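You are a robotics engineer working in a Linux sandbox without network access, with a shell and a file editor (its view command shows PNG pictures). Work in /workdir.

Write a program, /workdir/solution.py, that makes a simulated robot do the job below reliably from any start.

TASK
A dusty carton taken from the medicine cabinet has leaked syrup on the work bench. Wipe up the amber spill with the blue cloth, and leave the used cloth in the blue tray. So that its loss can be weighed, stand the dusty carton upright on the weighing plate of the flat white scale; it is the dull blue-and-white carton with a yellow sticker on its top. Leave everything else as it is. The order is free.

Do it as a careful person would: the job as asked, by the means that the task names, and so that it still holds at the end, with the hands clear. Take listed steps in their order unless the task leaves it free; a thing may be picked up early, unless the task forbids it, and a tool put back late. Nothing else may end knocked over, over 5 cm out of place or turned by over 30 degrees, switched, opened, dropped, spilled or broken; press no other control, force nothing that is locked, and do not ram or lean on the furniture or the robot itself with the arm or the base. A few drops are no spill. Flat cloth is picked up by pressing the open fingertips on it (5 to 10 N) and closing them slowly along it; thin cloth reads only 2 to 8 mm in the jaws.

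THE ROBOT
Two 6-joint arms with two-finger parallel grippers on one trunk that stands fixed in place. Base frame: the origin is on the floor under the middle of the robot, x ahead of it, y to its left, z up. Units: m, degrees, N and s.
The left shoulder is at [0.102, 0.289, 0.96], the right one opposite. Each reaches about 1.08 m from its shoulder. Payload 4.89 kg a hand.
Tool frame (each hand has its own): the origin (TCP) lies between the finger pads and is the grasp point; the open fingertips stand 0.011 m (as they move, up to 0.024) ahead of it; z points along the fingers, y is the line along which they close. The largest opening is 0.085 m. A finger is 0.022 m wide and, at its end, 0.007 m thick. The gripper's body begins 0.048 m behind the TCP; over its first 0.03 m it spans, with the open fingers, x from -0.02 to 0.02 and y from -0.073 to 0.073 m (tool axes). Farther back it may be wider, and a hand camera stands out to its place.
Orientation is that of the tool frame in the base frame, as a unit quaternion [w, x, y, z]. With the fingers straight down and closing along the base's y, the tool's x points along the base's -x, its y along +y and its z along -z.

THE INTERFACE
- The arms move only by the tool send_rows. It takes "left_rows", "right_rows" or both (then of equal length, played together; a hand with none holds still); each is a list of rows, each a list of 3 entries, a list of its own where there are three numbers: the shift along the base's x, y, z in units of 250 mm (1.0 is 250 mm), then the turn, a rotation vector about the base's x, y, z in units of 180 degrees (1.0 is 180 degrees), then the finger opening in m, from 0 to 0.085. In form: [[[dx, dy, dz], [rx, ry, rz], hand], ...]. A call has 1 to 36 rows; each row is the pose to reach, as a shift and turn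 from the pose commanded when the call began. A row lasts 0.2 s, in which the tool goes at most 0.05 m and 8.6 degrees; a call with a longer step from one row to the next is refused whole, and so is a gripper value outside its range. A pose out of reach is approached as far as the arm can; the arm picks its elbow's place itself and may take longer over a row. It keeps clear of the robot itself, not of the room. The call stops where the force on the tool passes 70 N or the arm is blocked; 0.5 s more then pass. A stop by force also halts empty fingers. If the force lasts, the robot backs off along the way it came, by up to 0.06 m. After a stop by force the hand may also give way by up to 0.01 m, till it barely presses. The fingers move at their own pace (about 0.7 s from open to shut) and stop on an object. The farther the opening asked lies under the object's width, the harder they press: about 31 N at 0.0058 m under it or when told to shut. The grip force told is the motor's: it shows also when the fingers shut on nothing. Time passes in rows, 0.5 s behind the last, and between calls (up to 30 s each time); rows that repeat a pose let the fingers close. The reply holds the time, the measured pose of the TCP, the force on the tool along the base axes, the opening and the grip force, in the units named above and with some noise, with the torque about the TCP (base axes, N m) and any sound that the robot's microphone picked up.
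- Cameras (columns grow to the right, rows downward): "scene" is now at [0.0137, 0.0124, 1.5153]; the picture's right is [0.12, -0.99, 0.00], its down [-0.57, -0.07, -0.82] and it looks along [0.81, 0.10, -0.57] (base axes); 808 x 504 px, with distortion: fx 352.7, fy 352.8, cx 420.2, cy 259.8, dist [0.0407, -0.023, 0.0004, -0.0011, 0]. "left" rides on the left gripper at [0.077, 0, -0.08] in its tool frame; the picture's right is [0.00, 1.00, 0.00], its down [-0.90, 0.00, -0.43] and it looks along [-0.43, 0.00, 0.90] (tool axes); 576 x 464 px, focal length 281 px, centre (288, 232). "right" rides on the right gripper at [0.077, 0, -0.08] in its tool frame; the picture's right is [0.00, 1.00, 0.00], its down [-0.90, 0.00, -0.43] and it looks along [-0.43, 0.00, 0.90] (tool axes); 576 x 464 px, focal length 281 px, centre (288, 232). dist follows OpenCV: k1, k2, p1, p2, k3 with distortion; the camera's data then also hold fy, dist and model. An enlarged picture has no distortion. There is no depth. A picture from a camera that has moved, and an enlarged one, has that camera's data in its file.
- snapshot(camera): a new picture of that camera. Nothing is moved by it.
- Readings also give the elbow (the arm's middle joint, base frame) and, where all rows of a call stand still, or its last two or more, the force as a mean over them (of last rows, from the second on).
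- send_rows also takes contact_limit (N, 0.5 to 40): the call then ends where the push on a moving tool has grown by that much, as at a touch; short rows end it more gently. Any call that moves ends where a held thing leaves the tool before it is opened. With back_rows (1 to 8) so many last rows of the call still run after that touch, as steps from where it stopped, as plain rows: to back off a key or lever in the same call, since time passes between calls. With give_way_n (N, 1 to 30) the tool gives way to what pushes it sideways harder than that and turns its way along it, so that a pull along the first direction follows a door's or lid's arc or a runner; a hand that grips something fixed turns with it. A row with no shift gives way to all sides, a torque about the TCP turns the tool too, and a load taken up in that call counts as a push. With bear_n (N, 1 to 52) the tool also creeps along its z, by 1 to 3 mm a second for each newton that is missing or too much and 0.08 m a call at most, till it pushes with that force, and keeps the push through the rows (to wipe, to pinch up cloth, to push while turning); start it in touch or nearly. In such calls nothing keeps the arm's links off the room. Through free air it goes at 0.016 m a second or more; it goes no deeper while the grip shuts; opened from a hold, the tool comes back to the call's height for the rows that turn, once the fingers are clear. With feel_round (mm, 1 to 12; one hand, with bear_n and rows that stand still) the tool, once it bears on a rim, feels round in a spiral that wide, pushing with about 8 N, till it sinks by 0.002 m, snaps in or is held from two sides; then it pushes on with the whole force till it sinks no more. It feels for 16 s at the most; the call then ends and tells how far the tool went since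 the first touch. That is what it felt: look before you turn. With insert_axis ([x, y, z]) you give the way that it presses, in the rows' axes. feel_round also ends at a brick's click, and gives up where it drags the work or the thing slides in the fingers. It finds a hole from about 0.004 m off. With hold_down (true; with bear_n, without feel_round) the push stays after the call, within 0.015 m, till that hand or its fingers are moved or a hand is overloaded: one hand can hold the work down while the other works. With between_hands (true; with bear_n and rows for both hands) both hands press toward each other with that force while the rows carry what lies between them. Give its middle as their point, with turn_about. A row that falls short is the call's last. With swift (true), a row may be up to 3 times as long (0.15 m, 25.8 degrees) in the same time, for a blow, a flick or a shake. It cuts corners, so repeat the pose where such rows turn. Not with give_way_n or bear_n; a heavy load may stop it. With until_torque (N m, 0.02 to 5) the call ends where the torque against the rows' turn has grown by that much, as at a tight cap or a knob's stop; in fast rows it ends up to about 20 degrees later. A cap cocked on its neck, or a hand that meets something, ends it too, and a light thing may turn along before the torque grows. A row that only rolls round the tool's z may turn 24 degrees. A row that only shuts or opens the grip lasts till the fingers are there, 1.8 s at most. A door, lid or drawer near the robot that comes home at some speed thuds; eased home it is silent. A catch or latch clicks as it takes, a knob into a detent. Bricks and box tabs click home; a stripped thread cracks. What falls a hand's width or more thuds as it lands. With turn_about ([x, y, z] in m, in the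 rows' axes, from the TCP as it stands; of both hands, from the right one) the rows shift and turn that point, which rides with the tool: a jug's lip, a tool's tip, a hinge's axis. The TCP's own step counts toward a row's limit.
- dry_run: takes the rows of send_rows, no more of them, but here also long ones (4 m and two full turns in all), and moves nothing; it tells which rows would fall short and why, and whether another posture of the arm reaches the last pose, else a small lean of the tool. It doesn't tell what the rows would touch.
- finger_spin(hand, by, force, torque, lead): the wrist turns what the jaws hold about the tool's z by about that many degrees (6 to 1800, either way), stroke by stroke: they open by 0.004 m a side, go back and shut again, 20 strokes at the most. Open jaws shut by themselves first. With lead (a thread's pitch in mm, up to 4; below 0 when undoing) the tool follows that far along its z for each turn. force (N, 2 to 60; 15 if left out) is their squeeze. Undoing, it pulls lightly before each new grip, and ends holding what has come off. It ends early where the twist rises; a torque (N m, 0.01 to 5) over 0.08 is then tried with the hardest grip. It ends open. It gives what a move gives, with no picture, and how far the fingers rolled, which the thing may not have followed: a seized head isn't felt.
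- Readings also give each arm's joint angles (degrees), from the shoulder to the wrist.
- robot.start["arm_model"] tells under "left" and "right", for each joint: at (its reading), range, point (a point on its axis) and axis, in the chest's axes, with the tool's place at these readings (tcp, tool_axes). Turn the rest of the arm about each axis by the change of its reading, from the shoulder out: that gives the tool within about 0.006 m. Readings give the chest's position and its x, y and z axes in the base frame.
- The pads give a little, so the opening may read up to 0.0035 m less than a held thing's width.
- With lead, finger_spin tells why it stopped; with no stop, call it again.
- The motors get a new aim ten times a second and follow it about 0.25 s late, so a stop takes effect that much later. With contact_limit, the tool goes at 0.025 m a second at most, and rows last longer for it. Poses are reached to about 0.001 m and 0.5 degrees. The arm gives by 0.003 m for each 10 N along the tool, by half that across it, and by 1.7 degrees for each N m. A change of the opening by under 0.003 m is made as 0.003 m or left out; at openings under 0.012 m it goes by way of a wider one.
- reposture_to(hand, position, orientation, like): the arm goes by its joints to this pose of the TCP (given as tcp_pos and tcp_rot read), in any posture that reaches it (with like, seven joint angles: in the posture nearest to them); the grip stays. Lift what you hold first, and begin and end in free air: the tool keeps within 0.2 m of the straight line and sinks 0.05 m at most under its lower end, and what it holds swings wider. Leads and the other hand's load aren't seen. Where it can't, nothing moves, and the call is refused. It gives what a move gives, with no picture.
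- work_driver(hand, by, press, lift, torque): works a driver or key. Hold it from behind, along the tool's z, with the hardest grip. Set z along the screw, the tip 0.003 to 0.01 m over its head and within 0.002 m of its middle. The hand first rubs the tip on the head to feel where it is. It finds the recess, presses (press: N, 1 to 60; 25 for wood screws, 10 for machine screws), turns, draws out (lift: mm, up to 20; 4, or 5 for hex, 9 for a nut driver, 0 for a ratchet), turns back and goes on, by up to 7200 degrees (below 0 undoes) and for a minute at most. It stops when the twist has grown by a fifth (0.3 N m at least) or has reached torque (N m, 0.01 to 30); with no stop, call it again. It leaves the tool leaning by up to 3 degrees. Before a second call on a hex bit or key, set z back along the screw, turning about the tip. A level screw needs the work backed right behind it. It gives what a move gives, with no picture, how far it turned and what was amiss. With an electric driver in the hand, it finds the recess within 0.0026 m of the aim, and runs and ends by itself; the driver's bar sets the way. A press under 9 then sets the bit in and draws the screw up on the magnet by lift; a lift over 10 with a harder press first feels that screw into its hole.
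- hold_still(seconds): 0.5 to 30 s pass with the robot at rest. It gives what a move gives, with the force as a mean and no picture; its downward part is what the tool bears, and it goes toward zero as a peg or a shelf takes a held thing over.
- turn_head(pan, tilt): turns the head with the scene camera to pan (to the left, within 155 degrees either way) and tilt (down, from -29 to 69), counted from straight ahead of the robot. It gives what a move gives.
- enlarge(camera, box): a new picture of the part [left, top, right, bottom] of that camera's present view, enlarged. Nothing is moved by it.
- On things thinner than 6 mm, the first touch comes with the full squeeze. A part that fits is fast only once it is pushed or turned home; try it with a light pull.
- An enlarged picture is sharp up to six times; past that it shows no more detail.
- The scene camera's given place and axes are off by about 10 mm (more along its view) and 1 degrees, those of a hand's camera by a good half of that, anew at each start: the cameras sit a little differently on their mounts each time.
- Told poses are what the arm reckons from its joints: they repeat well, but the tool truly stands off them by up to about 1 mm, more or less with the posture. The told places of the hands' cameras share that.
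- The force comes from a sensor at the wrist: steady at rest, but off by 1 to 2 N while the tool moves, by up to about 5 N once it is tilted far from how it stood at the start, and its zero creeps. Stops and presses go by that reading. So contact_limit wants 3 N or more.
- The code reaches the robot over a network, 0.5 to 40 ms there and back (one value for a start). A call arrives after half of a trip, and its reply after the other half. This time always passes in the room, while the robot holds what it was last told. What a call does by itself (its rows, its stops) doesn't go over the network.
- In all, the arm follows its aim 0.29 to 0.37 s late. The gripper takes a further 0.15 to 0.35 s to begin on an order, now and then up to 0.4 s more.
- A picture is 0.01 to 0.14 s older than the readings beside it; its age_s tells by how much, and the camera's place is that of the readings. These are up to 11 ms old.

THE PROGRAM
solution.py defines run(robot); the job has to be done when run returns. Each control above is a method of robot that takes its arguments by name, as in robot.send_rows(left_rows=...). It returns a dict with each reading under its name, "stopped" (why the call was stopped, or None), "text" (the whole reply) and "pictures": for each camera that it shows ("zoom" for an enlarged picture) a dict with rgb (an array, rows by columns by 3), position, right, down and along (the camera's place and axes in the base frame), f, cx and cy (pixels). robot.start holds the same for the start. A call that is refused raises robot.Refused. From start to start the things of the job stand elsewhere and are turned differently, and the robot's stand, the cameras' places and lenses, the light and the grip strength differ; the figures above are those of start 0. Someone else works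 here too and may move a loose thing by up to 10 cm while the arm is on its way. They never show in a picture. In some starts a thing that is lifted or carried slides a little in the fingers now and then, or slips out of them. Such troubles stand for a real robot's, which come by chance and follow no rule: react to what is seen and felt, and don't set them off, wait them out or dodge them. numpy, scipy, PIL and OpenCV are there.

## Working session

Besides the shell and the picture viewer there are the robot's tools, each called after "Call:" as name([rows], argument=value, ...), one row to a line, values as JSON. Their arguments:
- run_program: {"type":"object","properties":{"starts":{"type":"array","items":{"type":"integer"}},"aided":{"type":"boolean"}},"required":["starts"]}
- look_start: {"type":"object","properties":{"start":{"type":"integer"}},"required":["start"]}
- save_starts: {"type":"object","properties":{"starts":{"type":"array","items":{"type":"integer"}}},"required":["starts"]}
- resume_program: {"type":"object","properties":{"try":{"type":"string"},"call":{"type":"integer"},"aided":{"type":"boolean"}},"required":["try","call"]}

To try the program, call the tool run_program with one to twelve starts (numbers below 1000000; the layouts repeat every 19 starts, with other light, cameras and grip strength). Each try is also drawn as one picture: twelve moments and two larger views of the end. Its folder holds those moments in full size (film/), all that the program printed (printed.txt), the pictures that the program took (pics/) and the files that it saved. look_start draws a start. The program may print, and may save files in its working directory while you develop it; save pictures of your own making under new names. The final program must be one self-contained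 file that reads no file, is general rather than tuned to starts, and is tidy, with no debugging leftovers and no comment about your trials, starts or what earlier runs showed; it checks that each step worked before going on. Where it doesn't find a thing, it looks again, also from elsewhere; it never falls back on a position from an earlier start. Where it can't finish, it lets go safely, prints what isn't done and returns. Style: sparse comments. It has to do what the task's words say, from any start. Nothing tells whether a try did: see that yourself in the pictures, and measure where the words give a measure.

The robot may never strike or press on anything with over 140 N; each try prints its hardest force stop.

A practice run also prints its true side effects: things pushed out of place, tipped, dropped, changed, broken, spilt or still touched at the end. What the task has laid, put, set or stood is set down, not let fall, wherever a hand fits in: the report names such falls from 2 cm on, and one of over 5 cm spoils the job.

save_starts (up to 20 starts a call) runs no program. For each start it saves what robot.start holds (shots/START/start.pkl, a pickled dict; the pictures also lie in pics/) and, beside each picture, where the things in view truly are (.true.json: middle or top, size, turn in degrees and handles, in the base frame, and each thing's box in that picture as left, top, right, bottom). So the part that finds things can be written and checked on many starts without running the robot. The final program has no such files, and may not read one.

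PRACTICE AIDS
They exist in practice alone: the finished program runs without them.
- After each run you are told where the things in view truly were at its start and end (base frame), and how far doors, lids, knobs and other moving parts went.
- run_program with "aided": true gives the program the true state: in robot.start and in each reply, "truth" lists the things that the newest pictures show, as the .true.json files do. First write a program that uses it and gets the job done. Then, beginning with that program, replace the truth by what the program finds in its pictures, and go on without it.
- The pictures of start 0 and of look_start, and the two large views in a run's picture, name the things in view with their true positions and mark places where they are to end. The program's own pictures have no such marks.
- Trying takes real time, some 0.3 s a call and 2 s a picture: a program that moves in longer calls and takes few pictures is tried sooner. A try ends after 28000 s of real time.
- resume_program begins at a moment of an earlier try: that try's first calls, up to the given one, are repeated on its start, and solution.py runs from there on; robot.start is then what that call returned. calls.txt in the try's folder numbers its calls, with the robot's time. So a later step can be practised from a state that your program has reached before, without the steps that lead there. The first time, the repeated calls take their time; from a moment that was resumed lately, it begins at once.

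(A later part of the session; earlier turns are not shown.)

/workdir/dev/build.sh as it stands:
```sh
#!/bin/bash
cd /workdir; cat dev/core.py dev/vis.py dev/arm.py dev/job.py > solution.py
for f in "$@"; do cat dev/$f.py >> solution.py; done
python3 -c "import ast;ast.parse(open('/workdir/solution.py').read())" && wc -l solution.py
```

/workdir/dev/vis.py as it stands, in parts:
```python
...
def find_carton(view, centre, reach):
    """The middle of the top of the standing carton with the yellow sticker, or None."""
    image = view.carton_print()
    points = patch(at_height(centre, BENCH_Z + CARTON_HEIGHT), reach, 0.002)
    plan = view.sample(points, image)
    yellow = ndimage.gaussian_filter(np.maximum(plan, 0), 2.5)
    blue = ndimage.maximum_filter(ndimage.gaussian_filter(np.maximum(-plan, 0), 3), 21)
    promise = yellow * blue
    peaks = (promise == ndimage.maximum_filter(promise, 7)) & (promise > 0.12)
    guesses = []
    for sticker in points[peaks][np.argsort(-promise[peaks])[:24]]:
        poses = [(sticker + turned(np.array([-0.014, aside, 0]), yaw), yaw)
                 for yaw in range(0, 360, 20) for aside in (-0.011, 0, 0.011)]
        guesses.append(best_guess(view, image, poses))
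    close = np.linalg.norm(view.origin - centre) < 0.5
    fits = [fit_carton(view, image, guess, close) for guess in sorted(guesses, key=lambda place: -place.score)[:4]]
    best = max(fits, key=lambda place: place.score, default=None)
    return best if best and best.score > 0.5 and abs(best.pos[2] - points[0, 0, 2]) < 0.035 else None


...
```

```bash
cd /workdir; cat dev/arm.py dev/debug.py
```

```text
class Arm:
    def __init__(self, robot, name):
        self.robot, self.name, self.state = robot, name, robot.start
        self.opening = OPEN
        self.mount_error = None
        model = robot.start["arm_model"][name]
        chest = np.array(robot.start["chest axes"]).T
        origin = np.array(robot.start["chest position"])
        self.axes = np.array(model["axis"]) @ chest.T
        self.points = np.array(model["point"]) @ chest.T + origin
        self.zero = np.array(model["at"])
        self.limits = np.array(model["range"])
        self.home = (chest @ model["tcp"] + origin, Rotation.from_matrix(chest @ np.array(model["tool_axes"]).T))
        self.base = self.points[0]

    def read(self, key):
        return np.array(self.state[f"{self.name}_{key}"], float)

    @property
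    def pos(self):
        return self.read("tcp_pos")

    @property
    def rot(self):
        return Rotation.from_quat(np.roll(self.read("tcp_rot"), -1))

    @property
    def yaw(self):
        return bearing(self.rot.apply([0, 1, 0])) - 90

    @property
    def width(self):
        return float(self.read("width"))

    def forward(self, joints):
        turns = Rotation.from_rotvec(self.axes * np.radians(joints - self.zero)[:, None]).as_matrix()
        matrix, shift, axes, points = np.eye(3), np.zeros(3), [], []
        for turn, axis, point in zip(turns, self.axes, self.points):
            axes.append(matrix @ axis)
            points.append(matrix @ point + shift)
            shift = shift + matrix @ (point - turn @ point)
            matrix = matrix @ turn
        return matrix @ self.home[0] + shift, Rotation.from_matrix(matrix) * self.home[1], np.array(axes), np.array(points)

    def reaches(self, pos, rot):
        """Whether the pose can be taken with a margin to every joint's limit."""
        joints = self.read("joint angles")
        for _ in range(40):
            now, turn, axes, points = self.forward(joints)
            error = np.r_[pos - now, 0.3 * (rot * turn.inv()).as_rotvec()]
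            if np.linalg.norm(error) < 5e-4:
                margin = np.minimum(joints - self.limits[:, 0], self.limits[:, 1] - joints)
                return np.delete(margin, 2).min() > 6 and joints[3] > 20 and 25 < joints[5] < 155
            jacobian = np.vstack([np.cross(axes, now - points).T, 0.3 * axes.T])
            step = np.degrees(jacobian.T @ np.linalg.solve(jacobian @ jacobian.T + 1e-5 * np.eye(6), error))
            joints += step * min(1.0, 20 / np.abs(step).max())
            joints[3] = max(joints[3], 10)
        return False

    def most_upright(self, points, yaw):
        """The least leaning orientation in which all the points are reached, or None."""
        for lean in range(0, 36, 5):
            if all(self.reaches(point, tool(yaw, lean)) for point in points):
                return tool(yaw, lean)
        return None

    def send(self, rows, **options):
        """Plays rows of shift (m), turn (rad) and opening; returns why they were stopped, or None."""
        rows = [[(np.asarray(shift) / 0.25).tolist(), (np.asarray(turn) / math.pi).tolist(), float(opening)]
                for shift, turn, opening in rows]
        self.state = self.robot.send_rows(**{f"{self.name}_rows": rows}, **options)
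        self.opening = rows[-1][2]
        return self.state["stopped"]

    def move(self, pos, rot=None, opening=None, step=0.04, **options):
        rot = self.rot if rot is None else rot
        opening = self.opening if opening is None else opening
        for _ in range(4):
            shift, turn = pos - self.pos, (rot * self.rot.inv()).as_rotvec()
            count = max(1, math.ceil(np.linalg.norm(shift) / step), math.ceil(np.linalg.norm(turn) / 0.14))
            shares = np.minimum(np.arange(1, count + 2) / count, 1)[:36]
            stopped = self.send([(share * shift, share * turn, opening) for share in shares], **options)
            if stopped or count <= 36:
                break
        return stopped

    def travel(self, pos, rot=None, opening=None, step=0.04):
        """A move through free air that has to arrive."""
        if self.move(pos, rot, opening, step) or np.linalg.norm(self.pos - pos) > 0.015:
            raise Retry("the hand did not get where it was sent")

    def grip(self, opening):
        self.send([(np.zeros(3), np.zeros(3), opening)])

    def touch_down(self, lowest, force):
        return self.move(at_height(self.pos, lowest), step=0.004, contact_limit=force)

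    def withdraw(self):
        """Backs out along the fingers until they are above everything that stands about."""
        if self.pos[2] < FREE_Z - 0.01:
            along = self.rot.apply(UP)
            self.move(self.pos + along * (FREE_Z - self.pos[2]) / along[2], step=0.025)

    def let_go(self):
        """Sets down whatever the fingers hold and backs out."""
        if self.opening <= ON_CARTON:
            if self.width > 0.001:
                self.touch_down(BENCH_Z + 0.02, 4)
            self.grip(ROUND_CARTON)
        self.withdraw()

    def park(self):
        pos = np.array([0.45, math.copysign(0.57, self.base[1]), 1.15])
        if np.linalg.norm(self.pos - pos) > 0.01:
            self.withdraw()
            self.move(pos, tool(), OPEN)

    def look(self):
        picture = self.robot.snapshot(camera=self.name)["pictures"][self.name]
        if self.mount_error is None:
            self.mount_error = self.measure_mount(View(picture), View(self.robot.start["pictures"][self.name]))
        return View(picture, self.rot.apply(self.mount_error))

    def look_at(self, target, distance):
        """Points the open hand at the target from about that distance and takes a picture."""
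        self.withdraw()
        for lean in range(0, 51, 10):
            rot = tool(bearing(target - self.base), lean)
            pos = target - distance * rot.apply(UP)
            pos[2] = max(pos[2], FREE_Z)
            if self.reaches(pos, rot):
                self.travel(pos, rot, OPEN)
                return self.look()
        raise Retry("a thing lies out of reach")

    def measure_mount(self, view, earlier):
        """How far the camera sits off its told place, in tool axes, from where the open fingertips show.
        Only the fingers are dark in both views."""
        light = np.clip(np.maximum(view.light, earlier.light), -1.1, -0.4)
        edge = [((-0.011, z), (-1, 0)) for z in np.arange(-0.016, 0.0071, 0.0015)]
        edge += [((x, 0.011), (0, 1)) for x in np.arange(-0.007, 0.0071, 0.001)]
        edge += [((0.0098, 0.0098), (0.7, 0.7)), ((-0.0098, 0.0098), (-0.7, 0.7))] * 4
        rim = np.array([(x, side * self.width / 2, z) for (x, z), _ in edge for side in (-1, 1)])
        outward = np.array([(x, 0, z) for _, (x, z) in edge for _ in (-1, 1)])
        best = np.zeros(3)
        for reach, step, gap in ((0.024, 0.0016, 0.003), (0.003, 0.0003, 0.0015)):
            shifts = best + (grid(*[span(reach, step)] * 3).reshape(-1, 3) * [0.8, 0.8, 1.8]) @ view.axes
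            inner, outer = (view.sample(self.pos + self.rot.apply(rim + sign * gap * outward) - shifts[:, None], light)
                            for sign in (-1, 1))
            best = shifts[np.argmax((outer - inner).mean(axis=1))]
        return self.rot.inv().apply(best)


_run = run
def _log(*a):
    with open('log.txt', 'a') as f: print(*a, file=f)
def _fmt(x):
    if isinstance(x, Place): return 'P(%s %.0f s%.2f)' % (np.round(x.pos, 3), x.yaw, x.score)
    if isinstance(x, Area): return 'A(%s n%d)' % (np.round(x.pos[:2], 3), len(x.points))
    if isinstance(x, np.ndarray): return str(np.round(x, 3))
    if isinstance(x, Rotation):
        e = (x * FINGERS_DOWN.inv()).as_euler('ZYX', degrees=True); return 'tool(%.0f,%.0f)' % (e[0], -e[1])
    if isinstance(x, Arm): return x.name
    if isinstance(x, (tuple, list)): return '[' + ', '.join(_fmt(y) for y in x) + ']'
    return str(x)
def _wrap(f, name):
    def g(*a, **k):
        r = f(*a, **k); _log('   ', name, _fmt(r)); return r
    return g
for _n in ('find_carton', 'find_scale', 'find_tray', 'find_cloth', 'find_spill', 'way_round', 'carton_in_hand'):
    globals()[_n] = _wrap(globals()[_n], _n)
for _n in ('plan_grasp', 'plan_pinch', 'puddles'):
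    setattr(Job, _n, _wrap(getattr(Job, _n), _n))
Arm.measure_mount = _wrap(Arm.measure_mount, 'mount')
def _init(self, *a):
    Exception.__init__(self, *a); _log('!!!', type(self).__name__, *a)
Retry.__init__ = _init; Unfinished.__init__ = _init
class _Proxy:
    def __init__(self, robot):
        self.r, self.start, self.Refused, self.n, self.known = robot, robot.start, robot.Refused, 0, {}
    def __getattr__(self, name):
        def call(**k):
            r = getattr(self.r, name)(**k); self.n += 1
            if name == 'send_rows':
                h = 'left' if 'left_rows' in k else 'right'
                _log('%3d %6.1f' % (self.n, r['t']), h[0], len(k[h + '_rows']), {a: b for a, b in k.items() if 'rows' not in a} or '', r[h + '_tcp_pos'], 'F', r[h + '_contact_force'], 'w', r[h + '_width'],
                     (r['stopped'] or '')[:90], [l[:150] for l in r['text'].split('\n') if 'sound' in l or 'hear' in l or 'short' in l] or '')
            else: _log('%3d' % self.n, name, k)
            for t in r.get('truth') or []:
                if t['name'].startswith(('multivitamin carton dated', 'cleaning cloth', 'blue stock tray', 'bench scale pan')):
                    key = (t.get('centre', t.get('top')), t.get('yaw'), t.get('tilt'))
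                    if self.known.get(t['name']) != key: _log('      TRUTH', t['name'][:14], key)
                    self.known[t['name']] = key
            return r
        return call
def run(robot):
    _run(_Proxy(robot))
```

```bash
cd /workdir; cat dev/job.py
```

```text
def attempts(step, count=8):
    for _ in range(count):
        try:
            return step()
        except Retry as trouble:
            reason = trouble
    raise Unfinished(reason)


def need(found, reason):
    if found is None:
        raise Retry(reason)
    return found


def way_round(start, goal, obstacles):
    """A waypoint for a short way between two places that keeps off the obstacle points and the bench's front."""
    def cost(via):
        path = np.concatenate([np.linspace(start, via, 15), np.linspace(via, goal, 15)])
        gaps = apart(path[:, None], obstacles).min(axis=1, initial=1.0)
        return (apart(start, via) + apart(via, goal)) * (1 + 10 * np.mean(ramp(gaps, 0.06, 0.02)))

    front = min(start[0], goal[0] - 0.06)
    return min((via for via in patch((start + goal) / 2, 0.24, 0.03).reshape(-1, 3) if via[0] >= front), key=cost)


def on_plate(carton, scale):
    return apart(carton.pos, plate_of(scale).pos) < PLATE_SIDE / 2 - CARTON_SIDE


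class Job:
    def __init__(self, robot):
        self.robot = robot
        self.arms = [Arm(robot, "left"), Arm(robot, "right")]
        sight = BENCH_MIDDLE - robot.start["pictures"]["scene"]["position"]
        robot.turn_head(pan=bearing(sight), tilt=math.degrees(math.atan2(-sight[2], math.hypot(*sight[:2]))))
        self.head = View(robot.snapshot(camera="scene")["pictures"]["scene"])
        self.head_shift = np.zeros(3)
        self.overview = self.spill = self.tray = self.wiper = None
        self.crosswise = self.wiped_over = False

    # Looking

    def zoom(self, centre, half_depth, half_width):
        corners = centre + grid([-half_depth, half_depth], [-half_width, half_width], [0.0, 0.1]).reshape(-1, 3)
        pixels = np.clip(self.head.project(corners - self.head_shift), 0, self.head.size)
        box = [int(value) for value in (*pixels.min(axis=0), *pixels.max(axis=0))]
        return View(self.robot.enlarge(camera="scene", box=box)["pictures"]["zoom"], self.head_shift)

    def nearest_arm(self, point):
        return min(self.arms, key=lambda arm: apart(arm.base, point))

    def clear_hands(self, but=None):
        for arm in self.arms:
            if arm is not but:
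                arm.let_go()
                arm.park()

    def close_look(self, target, distance, arm=None):
        arm = arm or self.nearest_arm(target)
        self.clear_hands(but=arm)
        return arm.look_at(target, distance)

    def search(self, find):
        """Yields what is found on the whole bench, then part by part with the head and with the hands."""
        parts = [BENCH_MIDDLE + [0, y, 0] for y in (0, -0.3, 0.3)]
        self.clear_hands()
        self.overview = self.zoom(BENCH_MIDDLE, 0.25, 0.55)
        yield find(self.overview, BENCH_MIDDLE, 0.55)
        for part in parts:
            self.clear_hands()
            yield find(self.zoom(part, 0.25, 0.25), part, 0.3)
        for part in parts:
            yield find(self.close_look(part, 0.3), part, 0.35)

    def locate(self, find, name, distance, choose_arm):
        """Searches a thing and confirms it from close by: returns it, that view and the error of the first sight."""
        for rough in filter(None, self.search(find)):
            view = self.close_look(rough.pos, distance, choose_arm(rough))
            found = find(view, rough.pos, 0.22)
            if found:
                return found, view, at_height(found.pos - rough.pos, 0)
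        raise Unfinished(f"{name} is nowhere to be seen")

    # The carton

    def weigh_carton(self):
        scale, view, shift = self.locate(find_scale, "the scale", 0.23, lambda seen: self.nearest_arm(seen.pos))
        carton = find_carton(view, scale.pos, 0.12)
        if carton and on_plate(carton, scale):
            return
        marked = self.overview.amber() | self.overview.cloth_blue() | self.overview.tray_blue()
        areas = self.overview.areas(marked, BENCH_MIDDLE, 0.5, 0.0005, thickness=0.024, step=0.008)
        obstacles = np.concatenate([np.zeros((0, 3))] + [area.points + shift for area in areas])
        if carton is None:
            carton, _, _ = self.locate(find_carton, "the carton", 0.14, lambda seen: self.plan_grasp(seen, scale)[0])

        arm, carton, end_rot = self.take_carton(carton, scale)
        scale = self.carry_carton(arm, carton, scale, end_rot, obstacles)
        arm.let_go()
        view = arm.look()
        carton = need(find_carton(view, scale.pos, 0.12), "the carton does not stand")
        if not on_plate(carton, follow_scale(view, scale, carton)):
            raise Retry("the carton stands off the plate")

    def plan_grasp(self, carton, scale):
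        """The arm, the grasp and the orientations at both ends, with the least lean that reaches."""
        top = at_height(carton.pos, top_height(carton, scale))
        goal = at_height(plate_of(scale).pos, PLATE_Z + CARTON_HEIGHT)
        ahead = nearest_turn(carton.yaw, 0, 90)
        yaws = [ahead, ahead - math.copysign(90, ahead)]
        for yaw, lean in itertools.product(yaws[::-1] if self.crosswise else yaws, range(0, 41, 5)):
            # The carton's near edge has to stay clear of the knuckles.
            depth = (0.026 - CARTON_SIDE / 2 * math.sin(math.radians(lean))) / math.cos(math.radians(lean))
            grasp, rot = top - depth * UP, tool(yaw, lean)
            for arm in sorted(self.arms, key=lambda arm: apart(arm.base, goal)):
                if arm.reaches(grasp + 0.07 * UP, rot) and arm.reaches(grasp, rot):
                    for end_rot in (rot, tool(bearing(goal - arm.base), lean)):
                        if arm.reaches(goal + 0.05 * UP, end_rot) and arm.reaches(goal - depth * UP, end_rot):
                            return arm, grasp, rot, end_rot
        raise Retry("the carton stands out of reach")

    def take_carton(self, carton, scale):
        arm, grasp, rot, end_rot = self.plan_grasp(carton, scale)
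        for _ in range(5):
            if apart(arm.pos, grasp) > 0.25:
                self.close_look(carton.pos, 0.14, arm)
            arm.travel(grasp + 0.07 * UP, rot, ROUND_CARTON)
            view = arm.look()
            carton = need(find_carton(view, carton.pos, 0.17), "the carton is not where it was seen")
            sight = carton.pos - view.origin
            top = carton.pos + sight * (top_height(carton, scale) - carton.pos[2]) / sight[2]
            carton = fit_carton(view, view.carton_print(), carton._replace(pos=top), with_height=False)
            arm, grasp, rot, end_rot = self.plan_grasp(carton, scale)
            if apart(arm.pos, grasp) < 0.012 and (rot * arm.rot.inv()).magnitude() < 0.15:
                break
        else:
            raise Retry("the carton does not stay in one place")

        arm.travel(grasp + 0.05 * UP, rot)
        if arm.move(grasp, step=0.005, contact_limit=5):
            self.crosswise = not self.crosswise
            raise Retry("something is in the fingers' way")
        seen = carton_in_hand(arm.look(), arm.pos, carton.yaw)
        if seen.score < 0.25 or abs(seen.pos[2] - carton.pos[2]) > 0.012:
            raise Retry("the carton is not between the fingers")
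        arm.grip(ON_CARTON)
        if abs(arm.width - CARTON_SIDE) > 0.005:
            raise Retry("the fingers did not close on the carton's sides")
        return arm, carton, end_rot

    def carry_carton(self, arm, carton, scale, end_rot, obstacles):
        """Carries the carton to the plate just above the surface, watching in short legs how it sits in the fingers."""
        twist = carton.yaw - arm.yaw
        gripped = carton_in_hand(arm.look(), arm.pos, carton.yaw)
        misreading = gripped.pos[2] - carton.pos[2]
        route = [way_round(arm.pos, at_height(plate_of(scale).pos, arm.pos[2]), obstacles)]
        clearance = 0.01
        for _ in range(40):
            view = arm.look()
            carton = carton_in_hand(view, arm.pos, arm.yaw + twist)
            if apart(arm.pos, scale.pos) < 0.2:
                scale = follow_scale(view, scale, carton)
            goal = plate_of(scale).pos
            if apart(arm.pos, goal) < 0.008:
                return scale
            depth = max(carton.pos[2] - misreading, BENCH_Z + CARTON_HEIGHT) - arm.pos[2]
            on_edge = abs(outside(arm.pos, scale, SCALE_SIZE)) < 0.75 * CARTON_SIDE
            if (depth < 0.008 or carton.score < 0.6 * gripped.score) and not on_edge:
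                raise Retry("the carton slid in the fingers")

            route = [via for via in route if apart(arm.pos, via) > 0.02]
            aim = (route + [goal])[0]
            pos = arm.pos + (aim - arm.pos) * min(1.0, 0.05 / apart(arm.pos, aim))
            near_scale = min(outside(point, scale, SCALE_SIZE) for point in (arm.pos, pos)) < 0.06
            pos[2] = (PLATE_Z if near_scale else BENCH_Z) + clearance + CARTON_HEIGHT - depth
            share = min(1.0, 0.06 / apart(arm.pos, goal))
            rot = Rotation.from_rotvec(share * (end_rot * arm.rot.inv()).as_rotvec()) * arm.rot
            if pos[2] > arm.pos[2] + 0.005:
                arm.move(at_height(arm.pos, min(pos[2], arm.pos[2] + 0.015)), step=0.005)
            elif arm.move(pos, rot, step=0.005, contact_limit=3):
                clearance = min(clearance + 0.004, 0.03)
        raise Retry("the carton's way is blocked")

    # The cloth

    def holds_cloth(self):
        return self.wiper.opening == 0 and self.wiper.width > 0.001

    def check_cloth(self):
        if not self.holds_cloth():
            raise Retry("the cloth slipped")

    def carry_cloth(self, pos, rot=None):
        self.wiper.move(pos, rot, step=0.035)
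        self.check_cloth()

    def take_cloth(self):
        arm = self.wiper
        cloth, view, _ = self.locate(find_cloth, "the cloth", 0.2, lambda _: arm)
        for _ in range(3):
            pinch, rot = self.plan_pinch(view, cloth.pos)
            arm.travel(pinch - 0.1 * rot.apply(UP), rot)
            view = arm.look()
            before, cloth = cloth, need(find_cloth(view, cloth.pos, 0.25), "the cloth is not where it was seen")
            if apart(cloth.pos, before.pos) < 0.025:
                break
        arm.travel(pinch + 0.045 * UP, step=0.02)
        if not arm.touch_down(BENCH_Z, 5) or arm.pos[2] > BENCH_Z + 0.045:
            raise Retry("the fingers did not come down on the cloth")
        arm.send([(np.zeros(3), np.zeros(3), opening) for opening in np.r_[np.linspace(OPEN, 0, 13), 0]], bear_n=6)
        arm.withdraw()
        self.check_cloth()

    def plan_pinch(self, view, middle):
        """A pinch near the cloth's middle with both fingertips on it and nothing else under the hand."""
        blue = view.cloth_blue()
        clutter = ~(blue | view.bench_grey() | view.tray_blue() | view.amber(0.1) | (view.light < -0.9))
        tips = grid(span(0.02, 0.01), span(0.05, 0.01), [0.0]).reshape(-1, 3)
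        hand = grid(span(0.07, 0.01) - 0.04, span(0.085, 0.01), [0.03]).reshape(-1, 3)
        spots, options = patch(middle, 0.08, 0.01).reshape(-1, 1, 3), []
        for swing in (0, -15, 15):
            yaw = bearing(middle - self.wiper.base) + swing
            touched = spots + turned(tips, yaw)
            costs = (apart(spots[:, 0], middle) + abs(swing) / 3000
                     + 0.1 * view.sample(touched, ~blue).mean(axis=1)
                     + 0.5 * (abs(outside(touched, self.tray, TRAY_SIZE)) < 0.015).mean(axis=1)
                     + 0.5 * view.sample(spots + turned(hand, yaw), clutter).mean(axis=1))
            options += [(cost, spot, yaw) for cost, spot in zip(costs, spots[:, 0])]
        limits = {}
        for _, spot, yaw in sorted(options, key=lambda option: option[0]):
            stretch = apart(spot, self.wiper.base)
            if stretch < limits.get(yaw, math.inf):
                rot = self.wiper.most_upright([spot + 0.05 * UP, spot], yaw)
                if rot is not None:
                    return spot, rot
                limits[yaw] = stretch - 0.003
        raise Retry("the cloth lies out of reach")

    def locate_tray(self):
        self.tray, _, _ = self.locate(find_tray, "the tray", 0.27, lambda seen: self.nearest_arm(seen.pos))
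        self.wiper = self.nearest_arm(self.tray.pos)

    def locate_spill(self):
        """Finds the spill with the hand and lines the head's pictures up with that."""
        self.spill, _, shift = self.locate(find_spill, "the spill", 0.22, lambda _: self.wiper)
        self.head_shift = self.head_shift + shift

    def puddles(self):
        """What is left of the spill, largest first, seen with the cloth held aside."""
        self.carry_cloth(at_height(self.wiper.pos, FREE_Z))
        for aside in (0.2, 0.3):
            self.carry_cloth(self.spill.pos + [0.0, math.copysign(aside, self.wiper.base[1]), 0.21])
            view = self.zoom(self.spill.pos, 0.14, 0.14)
            if view.sample(self.spill.points[None], view.bench_grey() | view.amber(0.1)).mean() > 0.85:
                found = view.areas(view.amber(), self.spill.pos, 0.14, 6e-6, step=0.001)
                # A mere drop is not worth shoving the tray for.
                return [area for area in found if len(area.points) > 30 or outside(area.pos, self.tray, TRAY_SIZE) > 0.06]
        raise Retry("the place of the spill is hidden")

    def rub(self, path):
        """Lowers the cloth at the path's start and draws it along, pressing it to the bench."""
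        arm = self.wiper
        farthest = max(path, key=lambda point: apart(point, arm.base))
        rot = need(arm.most_upright([farthest + 0.09 * UP], 0), "the spill lies out of reach")
        self.carry_cloth(at_height(path[0], arm.pos[2]), rot)
        self.carry_cloth(path[0] + 0.075 * UP)
        arm.touch_down(BENCH_Z + 0.01, 5)
        for first in range(0, len(path), 36):
            self.check_cloth()
            arm.send([(at_height(point - arm.pos, 0), np.zeros(3), 0) for point in path[first:first + 36]], bear_n=8)
        self.carry_cloth(arm.pos + 0.06 * UP)

    def wipe_spill(self):
        """Dabs up each puddle, since a stroke would push it ahead, then wipes the damp place from the outside in."""
        if self.spill is None:
            self.locate_tray()
            self.locate_spill()
        if not self.holds_cloth():
            self.take_cloth()
        middle = self.spill.pos
        room = outside(middle, self.tray, TRAY_SIZE) - 0.06
        radius = min(apart(self.spill.points, middle).max() + 0.015, max(room, 0.02))
        for _ in range(10):
            puddles = self.puddles()
            for puddle in puddles[:4]:
                self.rub([puddle.pos + 0.012 * min(1, row / 8) * heading(30 * row) for row in range(20)])
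            if not puddles:
                if self.wiped_over:
                    return
                self.rub([middle + radius * min(1, (72 - row) / 45) * heading(13 * row) for row in range(72)])
                self.wiped_over = True
        raise Unfinished("syrup is left on the bench")

    def stow_cloth(self):
        if self.tray is None:
            self.locate_tray()
        if not self.holds_cloth():
            self.take_cloth()
        arm = self.wiper
        for _ in range(3):
            above = self.tray.pos + 0.17 * UP
            rot = arm.most_upright([above, at_height(above, BENCH_Z)], bearing(above - arm.base))
            self.carry_cloth(at_height(arm.pos, above[2]))
            self.carry_cloth(above, need(rot, "the tray stands out of reach"))
            self.tray = find_tray(arm.look(), self.tray.pos, 0.15) or self.tray
            if apart(self.tray.pos, arm.pos) < 0.02:
                break
        self.carry_cloth(at_height(arm.pos, RIM_Z + 0.035))
        arm.let_go()
        view = arm.look_at(self.tray.pos, 0.27)
        self.tray = need(find_tray(view, self.tray.pos, 0.15), "the tray is not where it was seen")
        cloth = need(find_cloth(view, self.tray.pos, 0.3), "the cloth is not in the tray")
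        if np.mean(outside(cloth.points, self.tray, TRAY_SIZE) > 0.01) > 0.05:
            raise Retry("the cloth hangs out of the tray")


def run(robot):
    job = Job(robot)
    weigh = (job.weigh_carton, "standing the carton on the scale")
    wipe = (job.wipe_spill, "wiping up the spill")
    stow = (job.stow_cloth, "leaving the cloth in the tray")
    not_done = {}
    # The carton goes first to clear the place of the spill, and is checked again at the end.
    for step, name in (weigh, wipe, stow, weigh):
        try:
            attempts(step)
            not_done.pop(name, None)
        except (Unfinished, robot.Refused) as reason:
            not_done[name] = reason
    job.clear_hands()
    for name, reason in not_done.items():
        print(f"Not done: {name} ({reason}).")
```

```bash
cd /workdir; sed -i 's/best and best.score > 0.5 and/best and best.score > 0.6 and/' dev/vis.py; dev/build.sh debug; cat dev/brief.sh; ls runs
```

```text
838 solution.py
#!/bin/bash
for d in /workdir/runs/$1_start*; do echo "$(basename $d): $(grep '!!!' $d/log.txt | cut -c5-60 | tr '\n' ';') puddles: $(grep ' puddles' $d/log.txt | awk '{n=gsub(/\[/,"")-1; printf n" "}') $(grep -m1 plan_pinch $d/log.txt | grep -o 'tool.*') $(grep -m1 'bear_n.: 6' $d/log.txt | grep -o 'w 0.[0-9]*')"; done
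002_start0
003_start9
004_start9
005_start0
005_start1
005_start10
005_start12
005_start14
005_start2
005_start3
005_start4
005_start5
005_start6
005_start7
005_start8
006_start100
006_start101
006_start103
006_start108
007_start114
007_start115
007_start116
007_start117
007_start118
007_start121
007_start123
007_start124
007_start125
007_start126
007_start128
007_start129
```

Call:
run_program(starts=[130,131,132,133,138,139,141,134])

```text
start 130: the program ran to its end; ended at 216 s after 114 calls; force stops 0; side effects: none; picture: runs/008_start130/film.png
truly, at the start (base frame, m): cleaning cloth middle [1.009, 0.152, 0.81], its own corners [[1.099, 0.102, 0.804], [0.96, 0.07, 0.801], [0.896, 0.189, 0.801], [1.063, 0.244, 0.801]], 51% lying open; blue stock tray middle [0.727, 0.537, 0.825], turned 91.0 degrees; multivitamin carton dated 01/27 middle [0.907, 0.004, 0.855], turned -50.0 degrees; bench scale pan top [0.74, -0.248, 0.818], turned 180.0 degrees; bench scale tare button middle [0.685, -0.144, 0.819], slid to -0.0 (shut 0.0, open 0.002); bench scale middle [0.74, -0.23, 0.809], turned 180.0 degrees
truly, at the end (base frame, m): cleaning cloth middle [0.739, 0.534, 0.82], its own corners [[0.833, 0.535, 0.805], [0.703, 0.492, 0.805], [0.699, 0.48, 0.808], [0.741, 0.571, 0.805]], 27% lying open; blue stock tray middle [0.727, 0.537, 0.825], turned 91.0 degrees; multivitamin carton dated 01/27 middle [0.741, -0.245, 0.873], turned -50.0 degrees; bench scale pan top [0.74, -0.248, 0.818], turned -180.0 degrees
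truly, parts that move: bench scale tare button slides from 0 (shut) to 2 (open) mm: -0 at the start, -0 to -0 on the way, -0 at the end; middle bench drawer slides from 0 (shut) to 320 (open) mm: 0 at the start, 0 to 0 on the way, 0 at the end; multivitamin carton flap turns from 0 (shut) to 170 (open) degrees: -0 at the start, -0 to -0 on the way, -0 at the end; spray bottle trigger turns from 0 (shut) to 20 (open) degrees: -0 at the start, -0 to -0 on the way, -0 at the end; vitamin C syrup carton flap turns from 0 (shut) to 170 (open) degrees: -0 at the start, -0 to -0 on the way, -0 at the end; cough syrup carton flap turns from 0 (shut) to 170 (open) degrees: 125 at the start, 125 to 125 on the way, 125 at the end; left bench drawer slides from 0 (shut) to 320 (open) mm: 0 at the start, 0 to 0 on the way, 0 at the end; hand rub pump slides from 0 (shut) to 13 (open) mm: -0 at the start, -0 to -0 on the way, -0 at the end

start 131: the program ran to its end; ended at 214 s after 112 calls; force stops 0; side effects: none; picture: runs/008_start131/film.png
truly, at the start (base frame, m): cleaning cloth middle [1.059, 0.152, 0.81], its own corners [[1.149, 0.102, 0.804], [1.01, 0.07, 0.801], [0.947, 0.188, 0.801], [1.113, 0.244, 0.801]], 51% lying open; blue stock tray middle [0.796, 0.378, 0.825], turned -165.0 degrees; multivitamin carton dated 01/27 middle [0.899, -0.055, 0.855], turned 88.0 degrees; bench scale pan top [0.79, -0.248, 0.818], turned 180.0 degrees; bench scale tare button middle [0.735, -0.144, 0.819], slid to -0.0 (shut 0.0, open 0.002); bench scale middle [0.79, -0.23, 0.809], turned 180.0 degrees
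truly, at the end (base frame, m): cleaning cloth middle [0.799, 0.369, 0.819], its own corners [[0.871, 0.362, 0.805], [0.745, 0.361, 0.807], [0.704, 0.368, 0.813], [0.801, 0.412, 0.805]], 25% lying open; blue stock tray middle [0.796, 0.378, 0.825], turned -165.0 degrees; multivitamin carton dated 01/27 middle [0.788, -0.248, 0.873], turned 88.0 degrees; bench scale pan top [0.79, -0.248, 0.818], turned 180.0 degrees
truly, parts that move: bench scale tare button slides from 0 (shut) to 2 (open) mm: -0 at the start, -0 to -0 on the way, -0 at the end; middle bench drawer slides from 0 (shut) to 320 (open) mm: 0 at the start, 0 to 0 on the way, 0 at the end; spray bottle trigger turns from 0 (shut) to 20 (open) degrees: -0 at the start, -0 to -0 on the way, -0 at the end; multivitamin carton flap turns from 0 (shut) to 170 (open) degrees: -0 at the start, -0 to -0 on the way, -0 at the end; vitamin C syrup carton flap turns from 0 (shut) to 170 (open) degrees: -0 at the start, -0 to -0 on the way, -0 at the end; cough syrup carton flap turns from 0 (shut) to 170 (open) degrees: 125 at the start, 125 to 125 on the way, 125 at the end; left bench drawer slides from 0 (shut) to 320 (open) mm: 0 at the start, 0 to 0 on the way, 0 at the end; hand rub pump slides from 0 (shut) to 13 (open) mm: -0 at the start, -0 to -0 on the way, -0 at the end

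start 132: the program ran to its end; ended at 199 s after 107 calls; force stops 0; side effects: none; picture: runs/008_start132/film.png
truly, at the start (base frame, m): cleaning cloth middle [1.009, 0.152, 0.81], its own corners [[1.099, 0.102, 0.804], [0.96, 0.07, 0.801], [0.896, 0.189, 0.801], [1.063, 0.244, 0.801]], 51% lying open; blue stock tray middle [0.714, 0.338, 0.825], turned -4.0 degrees; multivitamin carton dated 01/27 middle [0.638, 0.036, 0.855], turned 24.0 degrees; bench scale pan top [0.74, -0.248, 0.818], turned 180.0 degrees; bench scale tare button middle [0.685, -0.144, 0.819], slid to -0.0 (shut 0.0, open 0.002); multivitamin carton flap middle [0.94, 0.3, 0.911], turned to -0.0 degrees (shut 0.0, open 170.0); vitamin C syrup carton flap middle [0.94, 0.39, 0.915], turned to -0.0 degrees (shut 0.0, open 170.0)
truly, at the end (base frame, m): cleaning cloth middle [0.722, 0.334, 0.817], its own corners [[0.798, 0.33, 0.805], [0.678, 0.332, 0.805], [0.627, 0.389, 0.818], [0.726, 0.356, 0.805]], 28% lying open; blue stock tray middle [0.714, 0.338, 0.825], turned -4.0 degrees; multivitamin carton dated 01/27 middle [0.741, -0.245, 0.873], turned 24.0 degrees; bench scale pan top [0.74, -0.248, 0.818], turned 180.0 degrees
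truly, parts that move: bench scale tare button slides from 0 (shut) to 2 (open) mm: -0 at the start, -0 to -0 on the way, -0 at the end; multivitamin carton flap turns from 0 (shut) to 170 (open) degrees: -0 at the start, -0 to -0 on the way, -0 at the end; vitamin C syrup carton flap turns from 0 (shut) to 170 (open) degrees: -0 at the start, -0 to -0 on the way, -0 at the end; middle bench drawer slides from 0 (shut) to 320 (open) mm: 0 at the start, 0 to 0 on the way, 0 at the end; left bench drawer slides from 0 (shut) to 320 (open) mm: 0 at the start, 0 to 0 on the way, 0 at the end; cough syrup carton flap turns from 0 (shut) to 170 (open) degrees: 125 at the start, 125 to 125 on the way, 125 at the end; spray bottle trigger turns from 0 (shut) to 20 (open) degrees: -0 at the start, -0 to -0 on the way, -0 at the end; hand rub pump slides from 0 (shut) to 13 (open) mm: -0 at the start, -0 to -0 on the way, -0 at the end

start 133: the program ran to its end; ended at 232 s after 118 calls; force stops 0; side effects: none; picture: runs/008_start133/film.png
truly, at the start (base frame, m): cleaning cloth middle [1.009, 0.152, 0.81], its own corners [[1.099, 0.102, 0.804], [0.96, 0.07, 0.801], [0.897, 0.188, 0.801], [1.063, 0.244, 0.801]], 51% lying open; blue stock tray middle [0.72, 0.435, 0.825], turned 157.0 degrees; multivitamin carton dated 01/27 middle [0.658, 0.131, 0.855], turned 33.0 degrees; bench scale pan top [0.74, -0.248, 0.818], turned 180.0 degrees; vitamin C syrup carton flap middle [0.94, 0.39, 0.915], turned to -0.0 degrees (shut 0.0, open 170.0); multivitamin carton flap middle [0.94, 0.3, 0.911], turned to -0.0 degrees (shut 0.0, open 170.0); bench scale tare button middle [0.685, -0.144, 0.819], slid to -0.0 (shut 0.0, open 0.002); opened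 vitamin C syrup carton middle [0.94, 0.39, 0.857], turned -94.0 degrees; opened multivitamin carton middle [0.94, 0.3, 0.855], turned -90.0 degrees; bench scale middle [0.74, -0.23, 0.809], turned 180.0 degrees; dosing cup middle [0.94, 0.49, 0.821], turned -90.0 degrees; lid middle [1.04, 0.4, 0.892], turned -90.0 degrees; expired cough syrup carton middle [0.935, 0.585, 0.853], turned -96.0 degrees; left bench drawer middle [0.816, 0.328, 0.678], slid to 0.0 (shut 0.0, open 0.32)
truly, at the end (base frame, m): cleaning cloth middle [0.722, 0.435, 0.82], its own corners [[0.799, 0.461, 0.805], [0.696, 0.405, 0.805], [0.672, 0.383, 0.805], [0.705, 0.47, 0.805]], 28% lying open; blue stock tray middle [0.72, 0.435, 0.825], turned 157.0 degrees; multivitamin carton dated 01/27 middle [0.741, -0.25, 0.873], turned 33.0 degrees; bench scale pan top [0.74, -0.248, 0.818], turned 180.0 degrees
truly, parts that move: vitamin C syrup carton flap turns from 0 (shut) to 170 (open) degrees: -0 at the start, -0 to -0 on the way, -0 at the end; multivitamin carton flap turns from 0 (shut) to 170 (open) degrees: -0 at the start, -0 to -0 on the way, -0 at the end; bench scale tare button slides from 0 (shut) to 2 (open) mm: -0 at the start, -0 to -0 on the way, -0 at the end; left bench drawer slides from 0 (shut) to 320 (open) mm: 0 at the start, 0 to 0 on the way, 0 at the end; middle bench drawer slides from 0 (shut) to 320 (open) mm: 0 at the start, 0 to 0 on the way, 0 at the end; cough syrup carton flap turns from 0 (shut) to 170 (open) degrees: 125 at the start, 125 to 125 on the way, 125 at the end; spray bottle trigger turns from 0 (shut) to 20 (open) degrees: -0 at the start, -0 to -0 on the way, -0 at the end; hand rub pump slides from 0 (shut) to 13 (open) mm: -0 at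 the start, -0 to -0 on the way, -0 at the end

start 138: the program ran to its end; ended at 253 s after 143 calls; force stops 0; side effects: none; picture: runs/008_start138/film.png
truly, at the start (base frame, m): cleaning cloth middle [1.009, 0.102, 0.81], its own corners [[1.099, 0.052, 0.804], [0.96, 0.02, 0.801], [0.897, 0.138, 0.801], [1.063, 0.194, 0.801]], 51% lying open; blue stock tray middle [0.743, 0.374, 0.825], turned 161.0 degrees; multivitamin carton dated 01/27 middle [0.864, -0.083, 0.855], turned -178.0 degrees; bench scale pan top [0.74, -0.298, 0.818], turned 180.0 degrees; bench scale tare button middle [0.685, -0.194, 0.819], slid to -0.0 (shut 0.0, open 0.002); bench scale middle [0.74, -0.28, 0.809], turned 180.0 degrees
truly, at the end (base frame, m): cleaning cloth middle [0.75, 0.375, 0.818], its own corners [[0.802, 0.383, 0.805], [0.703, 0.371, 0.805], [0.65, 0.345, 0.805], [0.755, 0.397, 0.805]], 25% lying open; blue stock tray middle [0.743, 0.374, 0.825], turned 161.0 degrees; multivitamin carton dated 01/27 middle [0.744, -0.299, 0.873], turned -176.0 degrees; bench scale pan top [0.74, -0.298, 0.818], turned 180.0 degrees
truly, parts that move: bench scale tare button slides from 0 (shut) to 2 (open) mm: -0 at the start, -0 to -0 on the way, -0 at the end; middle bench drawer slides from 0 (shut) to 320 (open) mm: 0 at the start, 0 to 0 on the way, 0 at the end; multivitamin carton flap turns from 0 (shut) to 170 (open) degrees: -0 at the start, -0 to -0 on the way, -0 at the end; spray bottle trigger turns from 0 (shut) to 20 (open) degrees: -0 at the start, -0 to -0 on the way, -0 at the end; vitamin C syrup carton flap turns from 0 (shut) to 170 (open) degrees: -0 at the start, -0 to -0 on the way, -0 at the end; cough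 syrup carton flap turns from 0 (shut) to 170 (open) degrees: 125 at the start, 125 to 125 on the way, 125 at the end; left bench drawer slides from 0 (shut) to 320 (open) mm: 0 at the start, 0 to 0 on the way, 0 at the end; hand rub pump slides from 0 (shut) to 13 (open) mm: -0 at the start, -0 to -0 on the way, -0 at the end

start 139: the program ran to its end; ended at 200 s after 106 calls; force stops 0; side effects: none; picture: runs/008_start139/film.png
truly, at the start (base frame, m): cleaning cloth middle [1.009, 0.202, 0.81], its own corners [[1.099, 0.152, 0.804], [0.96, 0.12, 0.801], [0.897, 0.238, 0.801], [1.063, 0.294, 0.801]], 51% lying open; blue stock tray middle [0.724, 0.525, 0.825], turned 89.0 degrees; multivitamin carton dated 01/27 middle [0.864, -0.088, 0.855], turned -6.0 degrees; bench scale pan top [0.74, -0.198, 0.818], turned 180.0 degrees; bench scale tare button middle [0.685, -0.094, 0.819], slid to -0.0 (shut 0.0, open 0.002); bench scale middle [0.74, -0.18, 0.809], turned 180.0 degrees; vitamin C syrup carton flap middle [0.94, 0.44, 0.915], turned to -0.0 degrees (shut 0.0, open 170.0); multivitamin carton flap middle [0.94, 0.35, 0.911], turned to -0.0 degrees (shut 0.0, open 170.0); opened vitamin C syrup carton middle [0.94, 0.44, 0.857], turned -94.0 degrees; opened multivitamin carton middle [0.94, 0.35, 0.855], turned -90.0 degrees; dosing cup middle [0.94, 0.54, 0.821], turned -90.0 degrees; expired cough syrup carton middle [0.935, 0.635, 0.853], turned -96.0 degrees; multivitamin carton middle [0.935, -0.09, 0.855], turned -97.0 degrees
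truly, at the end (base frame, m): cleaning cloth middle [0.734, 0.525, 0.818], its own corners [[0.767, 0.48, 0.806], [0.719, 0.533, 0.805], [0.638, 0.495, 0.805], [0.737, 0.558, 0.805]], 24% lying open; blue stock tray middle [0.724, 0.525, 0.825], turned 89.0 degrees; multivitamin carton dated 01/27 middle [0.742, -0.2, 0.873], turned -6.0 degrees; bench scale pan top [0.74, -0.198, 0.818], turned 180.0 degrees
truly, parts that move: bench scale tare button slides from 0 (shut) to 2 (open) mm: -0 at the start, -0 to -0 on the way, -0 at the end; vitamin C syrup carton flap turns from 0 (shut) to 170 (open) degrees: -0 at the start, -0 to -0 on the way, -0 at the end; multivitamin carton flap turns from 0 (shut) to 170 (open) degrees: -0 at the start, -0 to -0 on the way, -0 at the end; middle bench drawer slides from 0 (shut) to 320 (open) mm: 0 at the start, 0 to 0 on the way, 0 at the end; cough syrup carton flap turns from 0 (shut) to 170 (open) degrees: 125 at the start, 125 to 125 on the way, 125 at the end; spray bottle trigger turns from 0 (shut) to 20 (open) degrees: -0 at the start, -0 to -0 on the way, -0 at the end; hand rub pump slides from 0 (shut) to 13 (open) mm: -0 at the start, -0 to -0 on the way, -0 at the end; left bench drawer slides from 0 (shut) to 320 (open) mm: 0 at the start, 0 to 0 on the way, 0 at the end

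start 141: the program ran to its end; ended at 247 s after 128 calls; force stops 0; side effects: none; picture: runs/008_start141/film.png
truly, at the start (base frame, m): cleaning cloth middle [1.009, 0.202, 0.81], its own corners [[1.099, 0.152, 0.804], [0.96, 0.12, 0.801], [0.896, 0.239, 0.801], [1.063, 0.294, 0.801]], 51% lying open; blue stock tray middle [0.77, 0.498, 0.825], turned 1.0 degrees; multivitamin carton dated 01/27 middle [0.726, 0.246, 0.855], turned -178.0 degrees; bench scale pan top [0.74, -0.198, 0.818], turned 180.0 degrees; bench scale tare button middle [0.685, -0.094, 0.819], slid to -0.0 (shut 0.0, open 0.002); bench scale middle [0.74, -0.18, 0.809], turned 180.0 degrees; vitamin C syrup carton flap middle [0.94, 0.44, 0.915], turned to -0.0 degrees (shut 0.0, open 170.0)
truly, at the end (base frame, m): cleaning cloth middle [0.78, 0.495, 0.817], its own corners [[0.857, 0.506, 0.806], [0.75, 0.499, 0.805], [0.739, 0.437, 0.806], [0.791, 0.523, 0.805]], 26% lying open; blue stock tray middle [0.77, 0.498, 0.825], turned 1.0 degrees; multivitamin carton dated 01/27 middle [0.743, -0.194, 0.873], turned -180.0 degrees; bench scale pan top [0.74, -0.198, 0.818], turned -180.0 degrees
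truly, parts that move: bench scale tare button slides from 0 (shut) to 2 (open) mm: -0 at the start, -0 to -0 on the way, -0 at the end; vitamin C syrup carton flap turns from 0 (shut) to 170 (open) degrees: -0 at the start, -0 to -0 on the way, -0 at the end; middle bench drawer slides from 0 (shut) to 320 (open) mm: 0 at the start, 0 to 0 on the way, 0 at the end; multivitamin carton flap turns from 0 (shut) to 170 (open) degrees: -0 at the start, -0 to -0 on the way, -0 at the end; left bench drawer slides from 0 (shut) to 320 (open) mm: 0 at the start, 0 to 0 on the way, 0 at the end; cough syrup carton flap turns from 0 (shut) to 170 (open) degrees: 125 at the start, 125 to 125 on the way, 125 at the end; spray bottle trigger turns from 0 (shut) to 20 (open) degrees: -0 at the start, -0 to -0 on the way, -0 at the end; hand rub pump slides from 0 (shut) to 13 (open) mm: -0 at the start, -0 to -0 on the way, -0 at the end

start 134: the program ran to its end; ended at 213 s after 112 calls; force stops 0; side effects: none; picture: runs/008_start134/film.png
truly, at the start (base frame, m): cleaning cloth middle [1.059, 0.152, 0.81], its own corners [[1.149, 0.102, 0.804], [1.01, 0.07, 0.801], [0.947, 0.188, 0.801], [1.113, 0.244, 0.801]], 51% lying open; blue stock tray middle [0.763, 0.425, 0.825], turned -174.0 degrees; multivitamin carton dated 01/27 middle [0.723, -0.051, 0.855], turned -8.0 degrees; bench scale pan top [0.79, -0.248, 0.818], turned 180.0 degrees; bench scale tare button middle [0.735, -0.144, 0.819], slid to -0.0 (shut 0.0, open 0.002); multivitamin carton flap middle [0.99, 0.3, 0.911], turned to -0.0 degrees (shut 0.0, open 170.0); vitamin C syrup carton flap middle [0.99, 0.39, 0.915], turned to -0.0 degrees (shut 0.0, open 170.0);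 bench scale middle [0.79, -0.23, 0.809], turned 180.0 degrees; opened multivitamin carton middle [0.99, 0.3, 0.855], turned -90.0 degrees; opened vitamin C syrup carton middle [0.99, 0.39, 0.857], turned -94.0 degrees; left bench drawer middle [0.866, 0.328, 0.678], slid to 0.0 (shut 0.0, open 0.32); dosing cup middle [0.99, 0.49, 0.821], turned -90.0 degrees
truly, at the end (base frame, m): cleaning cloth middle [0.764, 0.421, 0.819], its own corners [[0.841, 0.441, 0.811], [0.735, 0.392, 0.805], [0.686, 0.39, 0.807], [0.758, 0.45, 0.805]], 26% lying open; blue stock tray middle [0.763, 0.425, 0.825], turned -174.0 degrees; multivitamin carton dated 01/27 middle [0.79, -0.244, 0.873], turned -8.0 degrees; bench scale pan top [0.79, -0.248, 0.818], turned 180.0 degrees
truly, parts that move: bench scale tare button slides from 0 (shut) to 2 (open) mm: -0 at the start, -0 to -0 on the way, -0 at the end; multivitamin carton flap turns from 0 (shut) to 170 (open) degrees: -0 at the start, -0 to -0 on the way, -0 at the end; vitamin C syrup carton flap turns from 0 (shut) to 170 (open) degrees: -0 at the start, -0 to -0 on the way, -0 at the end; left bench drawer slides from 0 (shut) to 320 (open) mm: 0 at the start, 0 to 0 on the way, 0 at the end; middle bench drawer slides from 0 (shut) to 320 (open) mm: 0 at the start, 0 to 0 on the way, 0 at the end; cough syrup carton flap turns from 0 (shut) to 170 (open) degrees: 125 at the start, 125 to 125 on the way, 125 at the end; spray bottle trigger turns from 0 (shut) to 20 (open) degrees: -0 at the start, -0 to -0 on the way, -0 at the end; hand rub pump slides from 0 (shut) to 13 (open) mm: -0 at the start, -0 to -0 on the way, -0 at the end
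```

```bash
cd /workdir; dev/brief.sh 008; for d in runs/008_*; do echo $d $(cat $d/printed.txt); done; ls runs/008_start130/pics | tail -30; cat dev/mont.py
```

```text
008_start130:  puddles: 1 5 0 0  tool(-1,20)] w 0.0043
008_start131:  puddles: 1 6 0 0  tool(0,35)] w 0.0044
008_start132:  puddles: 1 1 1 0 0  tool(-1,20)] w 0.0076
008_start133:  puddles: 1 4 0 0  tool(-15,20)] w 0.0061
008_start134:  puddles: 1 4 0 0  tool(-15,35)] w 0.0076
008_start138: Retry the carton slid in the fingers; puddles: 1 1 2 1 0 0  tool(-3,25)] w 0.0064
008_start139:  puddles: 1 4 0 0  tool(3,15)] w 0.0069
008_start141:  puddles: 1 3 1 0 0  tool(-13,15)] w 0.0056
runs/008_start130
runs/008_start131
runs/008_start132
runs/008_start133
runs/008_start134
runs/008_start138
runs/008_start139
runs/008_start141
050_zoom.json
050_zoom.png
052_left.json
052_left.png
055_zoom.json
055_zoom.png
057_left.json
057_left.png
060_zoom.json
060_zoom.png
062_left.json
062_left.png
065_left.json
065_left.png
074_zoom.json
074_zoom.png
084_zoom.json
084_zoom.png
113_zoom.json
113_zoom.png
125_zoom.json
125_zoom.png
128_left.json
128_left.png
135_left.json
135_left.png
137_zoom.json
137_zoom.png
140_right.json
140_right.png
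import sys,cv2,numpy as np,os
out=sys.argv[1]; cols=int(sys.argv[2]); W=int(sys.argv[3]); fs=sys.argv[4:]
ims=[]
for f in fs:
    im=cv2.imread(f); h,w=im.shape[:2]
    im=cv2.resize(im,(W,int(h*W/w)),interpolation=cv2.INTER_AREA if W<w else cv2.INTER_CUBIC)
    lab=f.replace('runs/','').replace('pics/','').replace('.png','')[-32:]
    cv2.putText(im,lab,(4,14),0,0.45,(0,0,255),1); ims.append(im)
rows=[]
for i in range(0,len(ims),cols):
    r=ims[i:i+cols]; H=max(x.shape[0] for x in r)
    r=[np.pad(x,((0,H-x.shape[0]),(0,0),(0,0))) for x in r]+[np.zeros((H,W,3),np.uint8)]*(cols-len(r))
    rows.append(np.hstack(r))
cv2.imwrite(out,np.vstack(rows))
```

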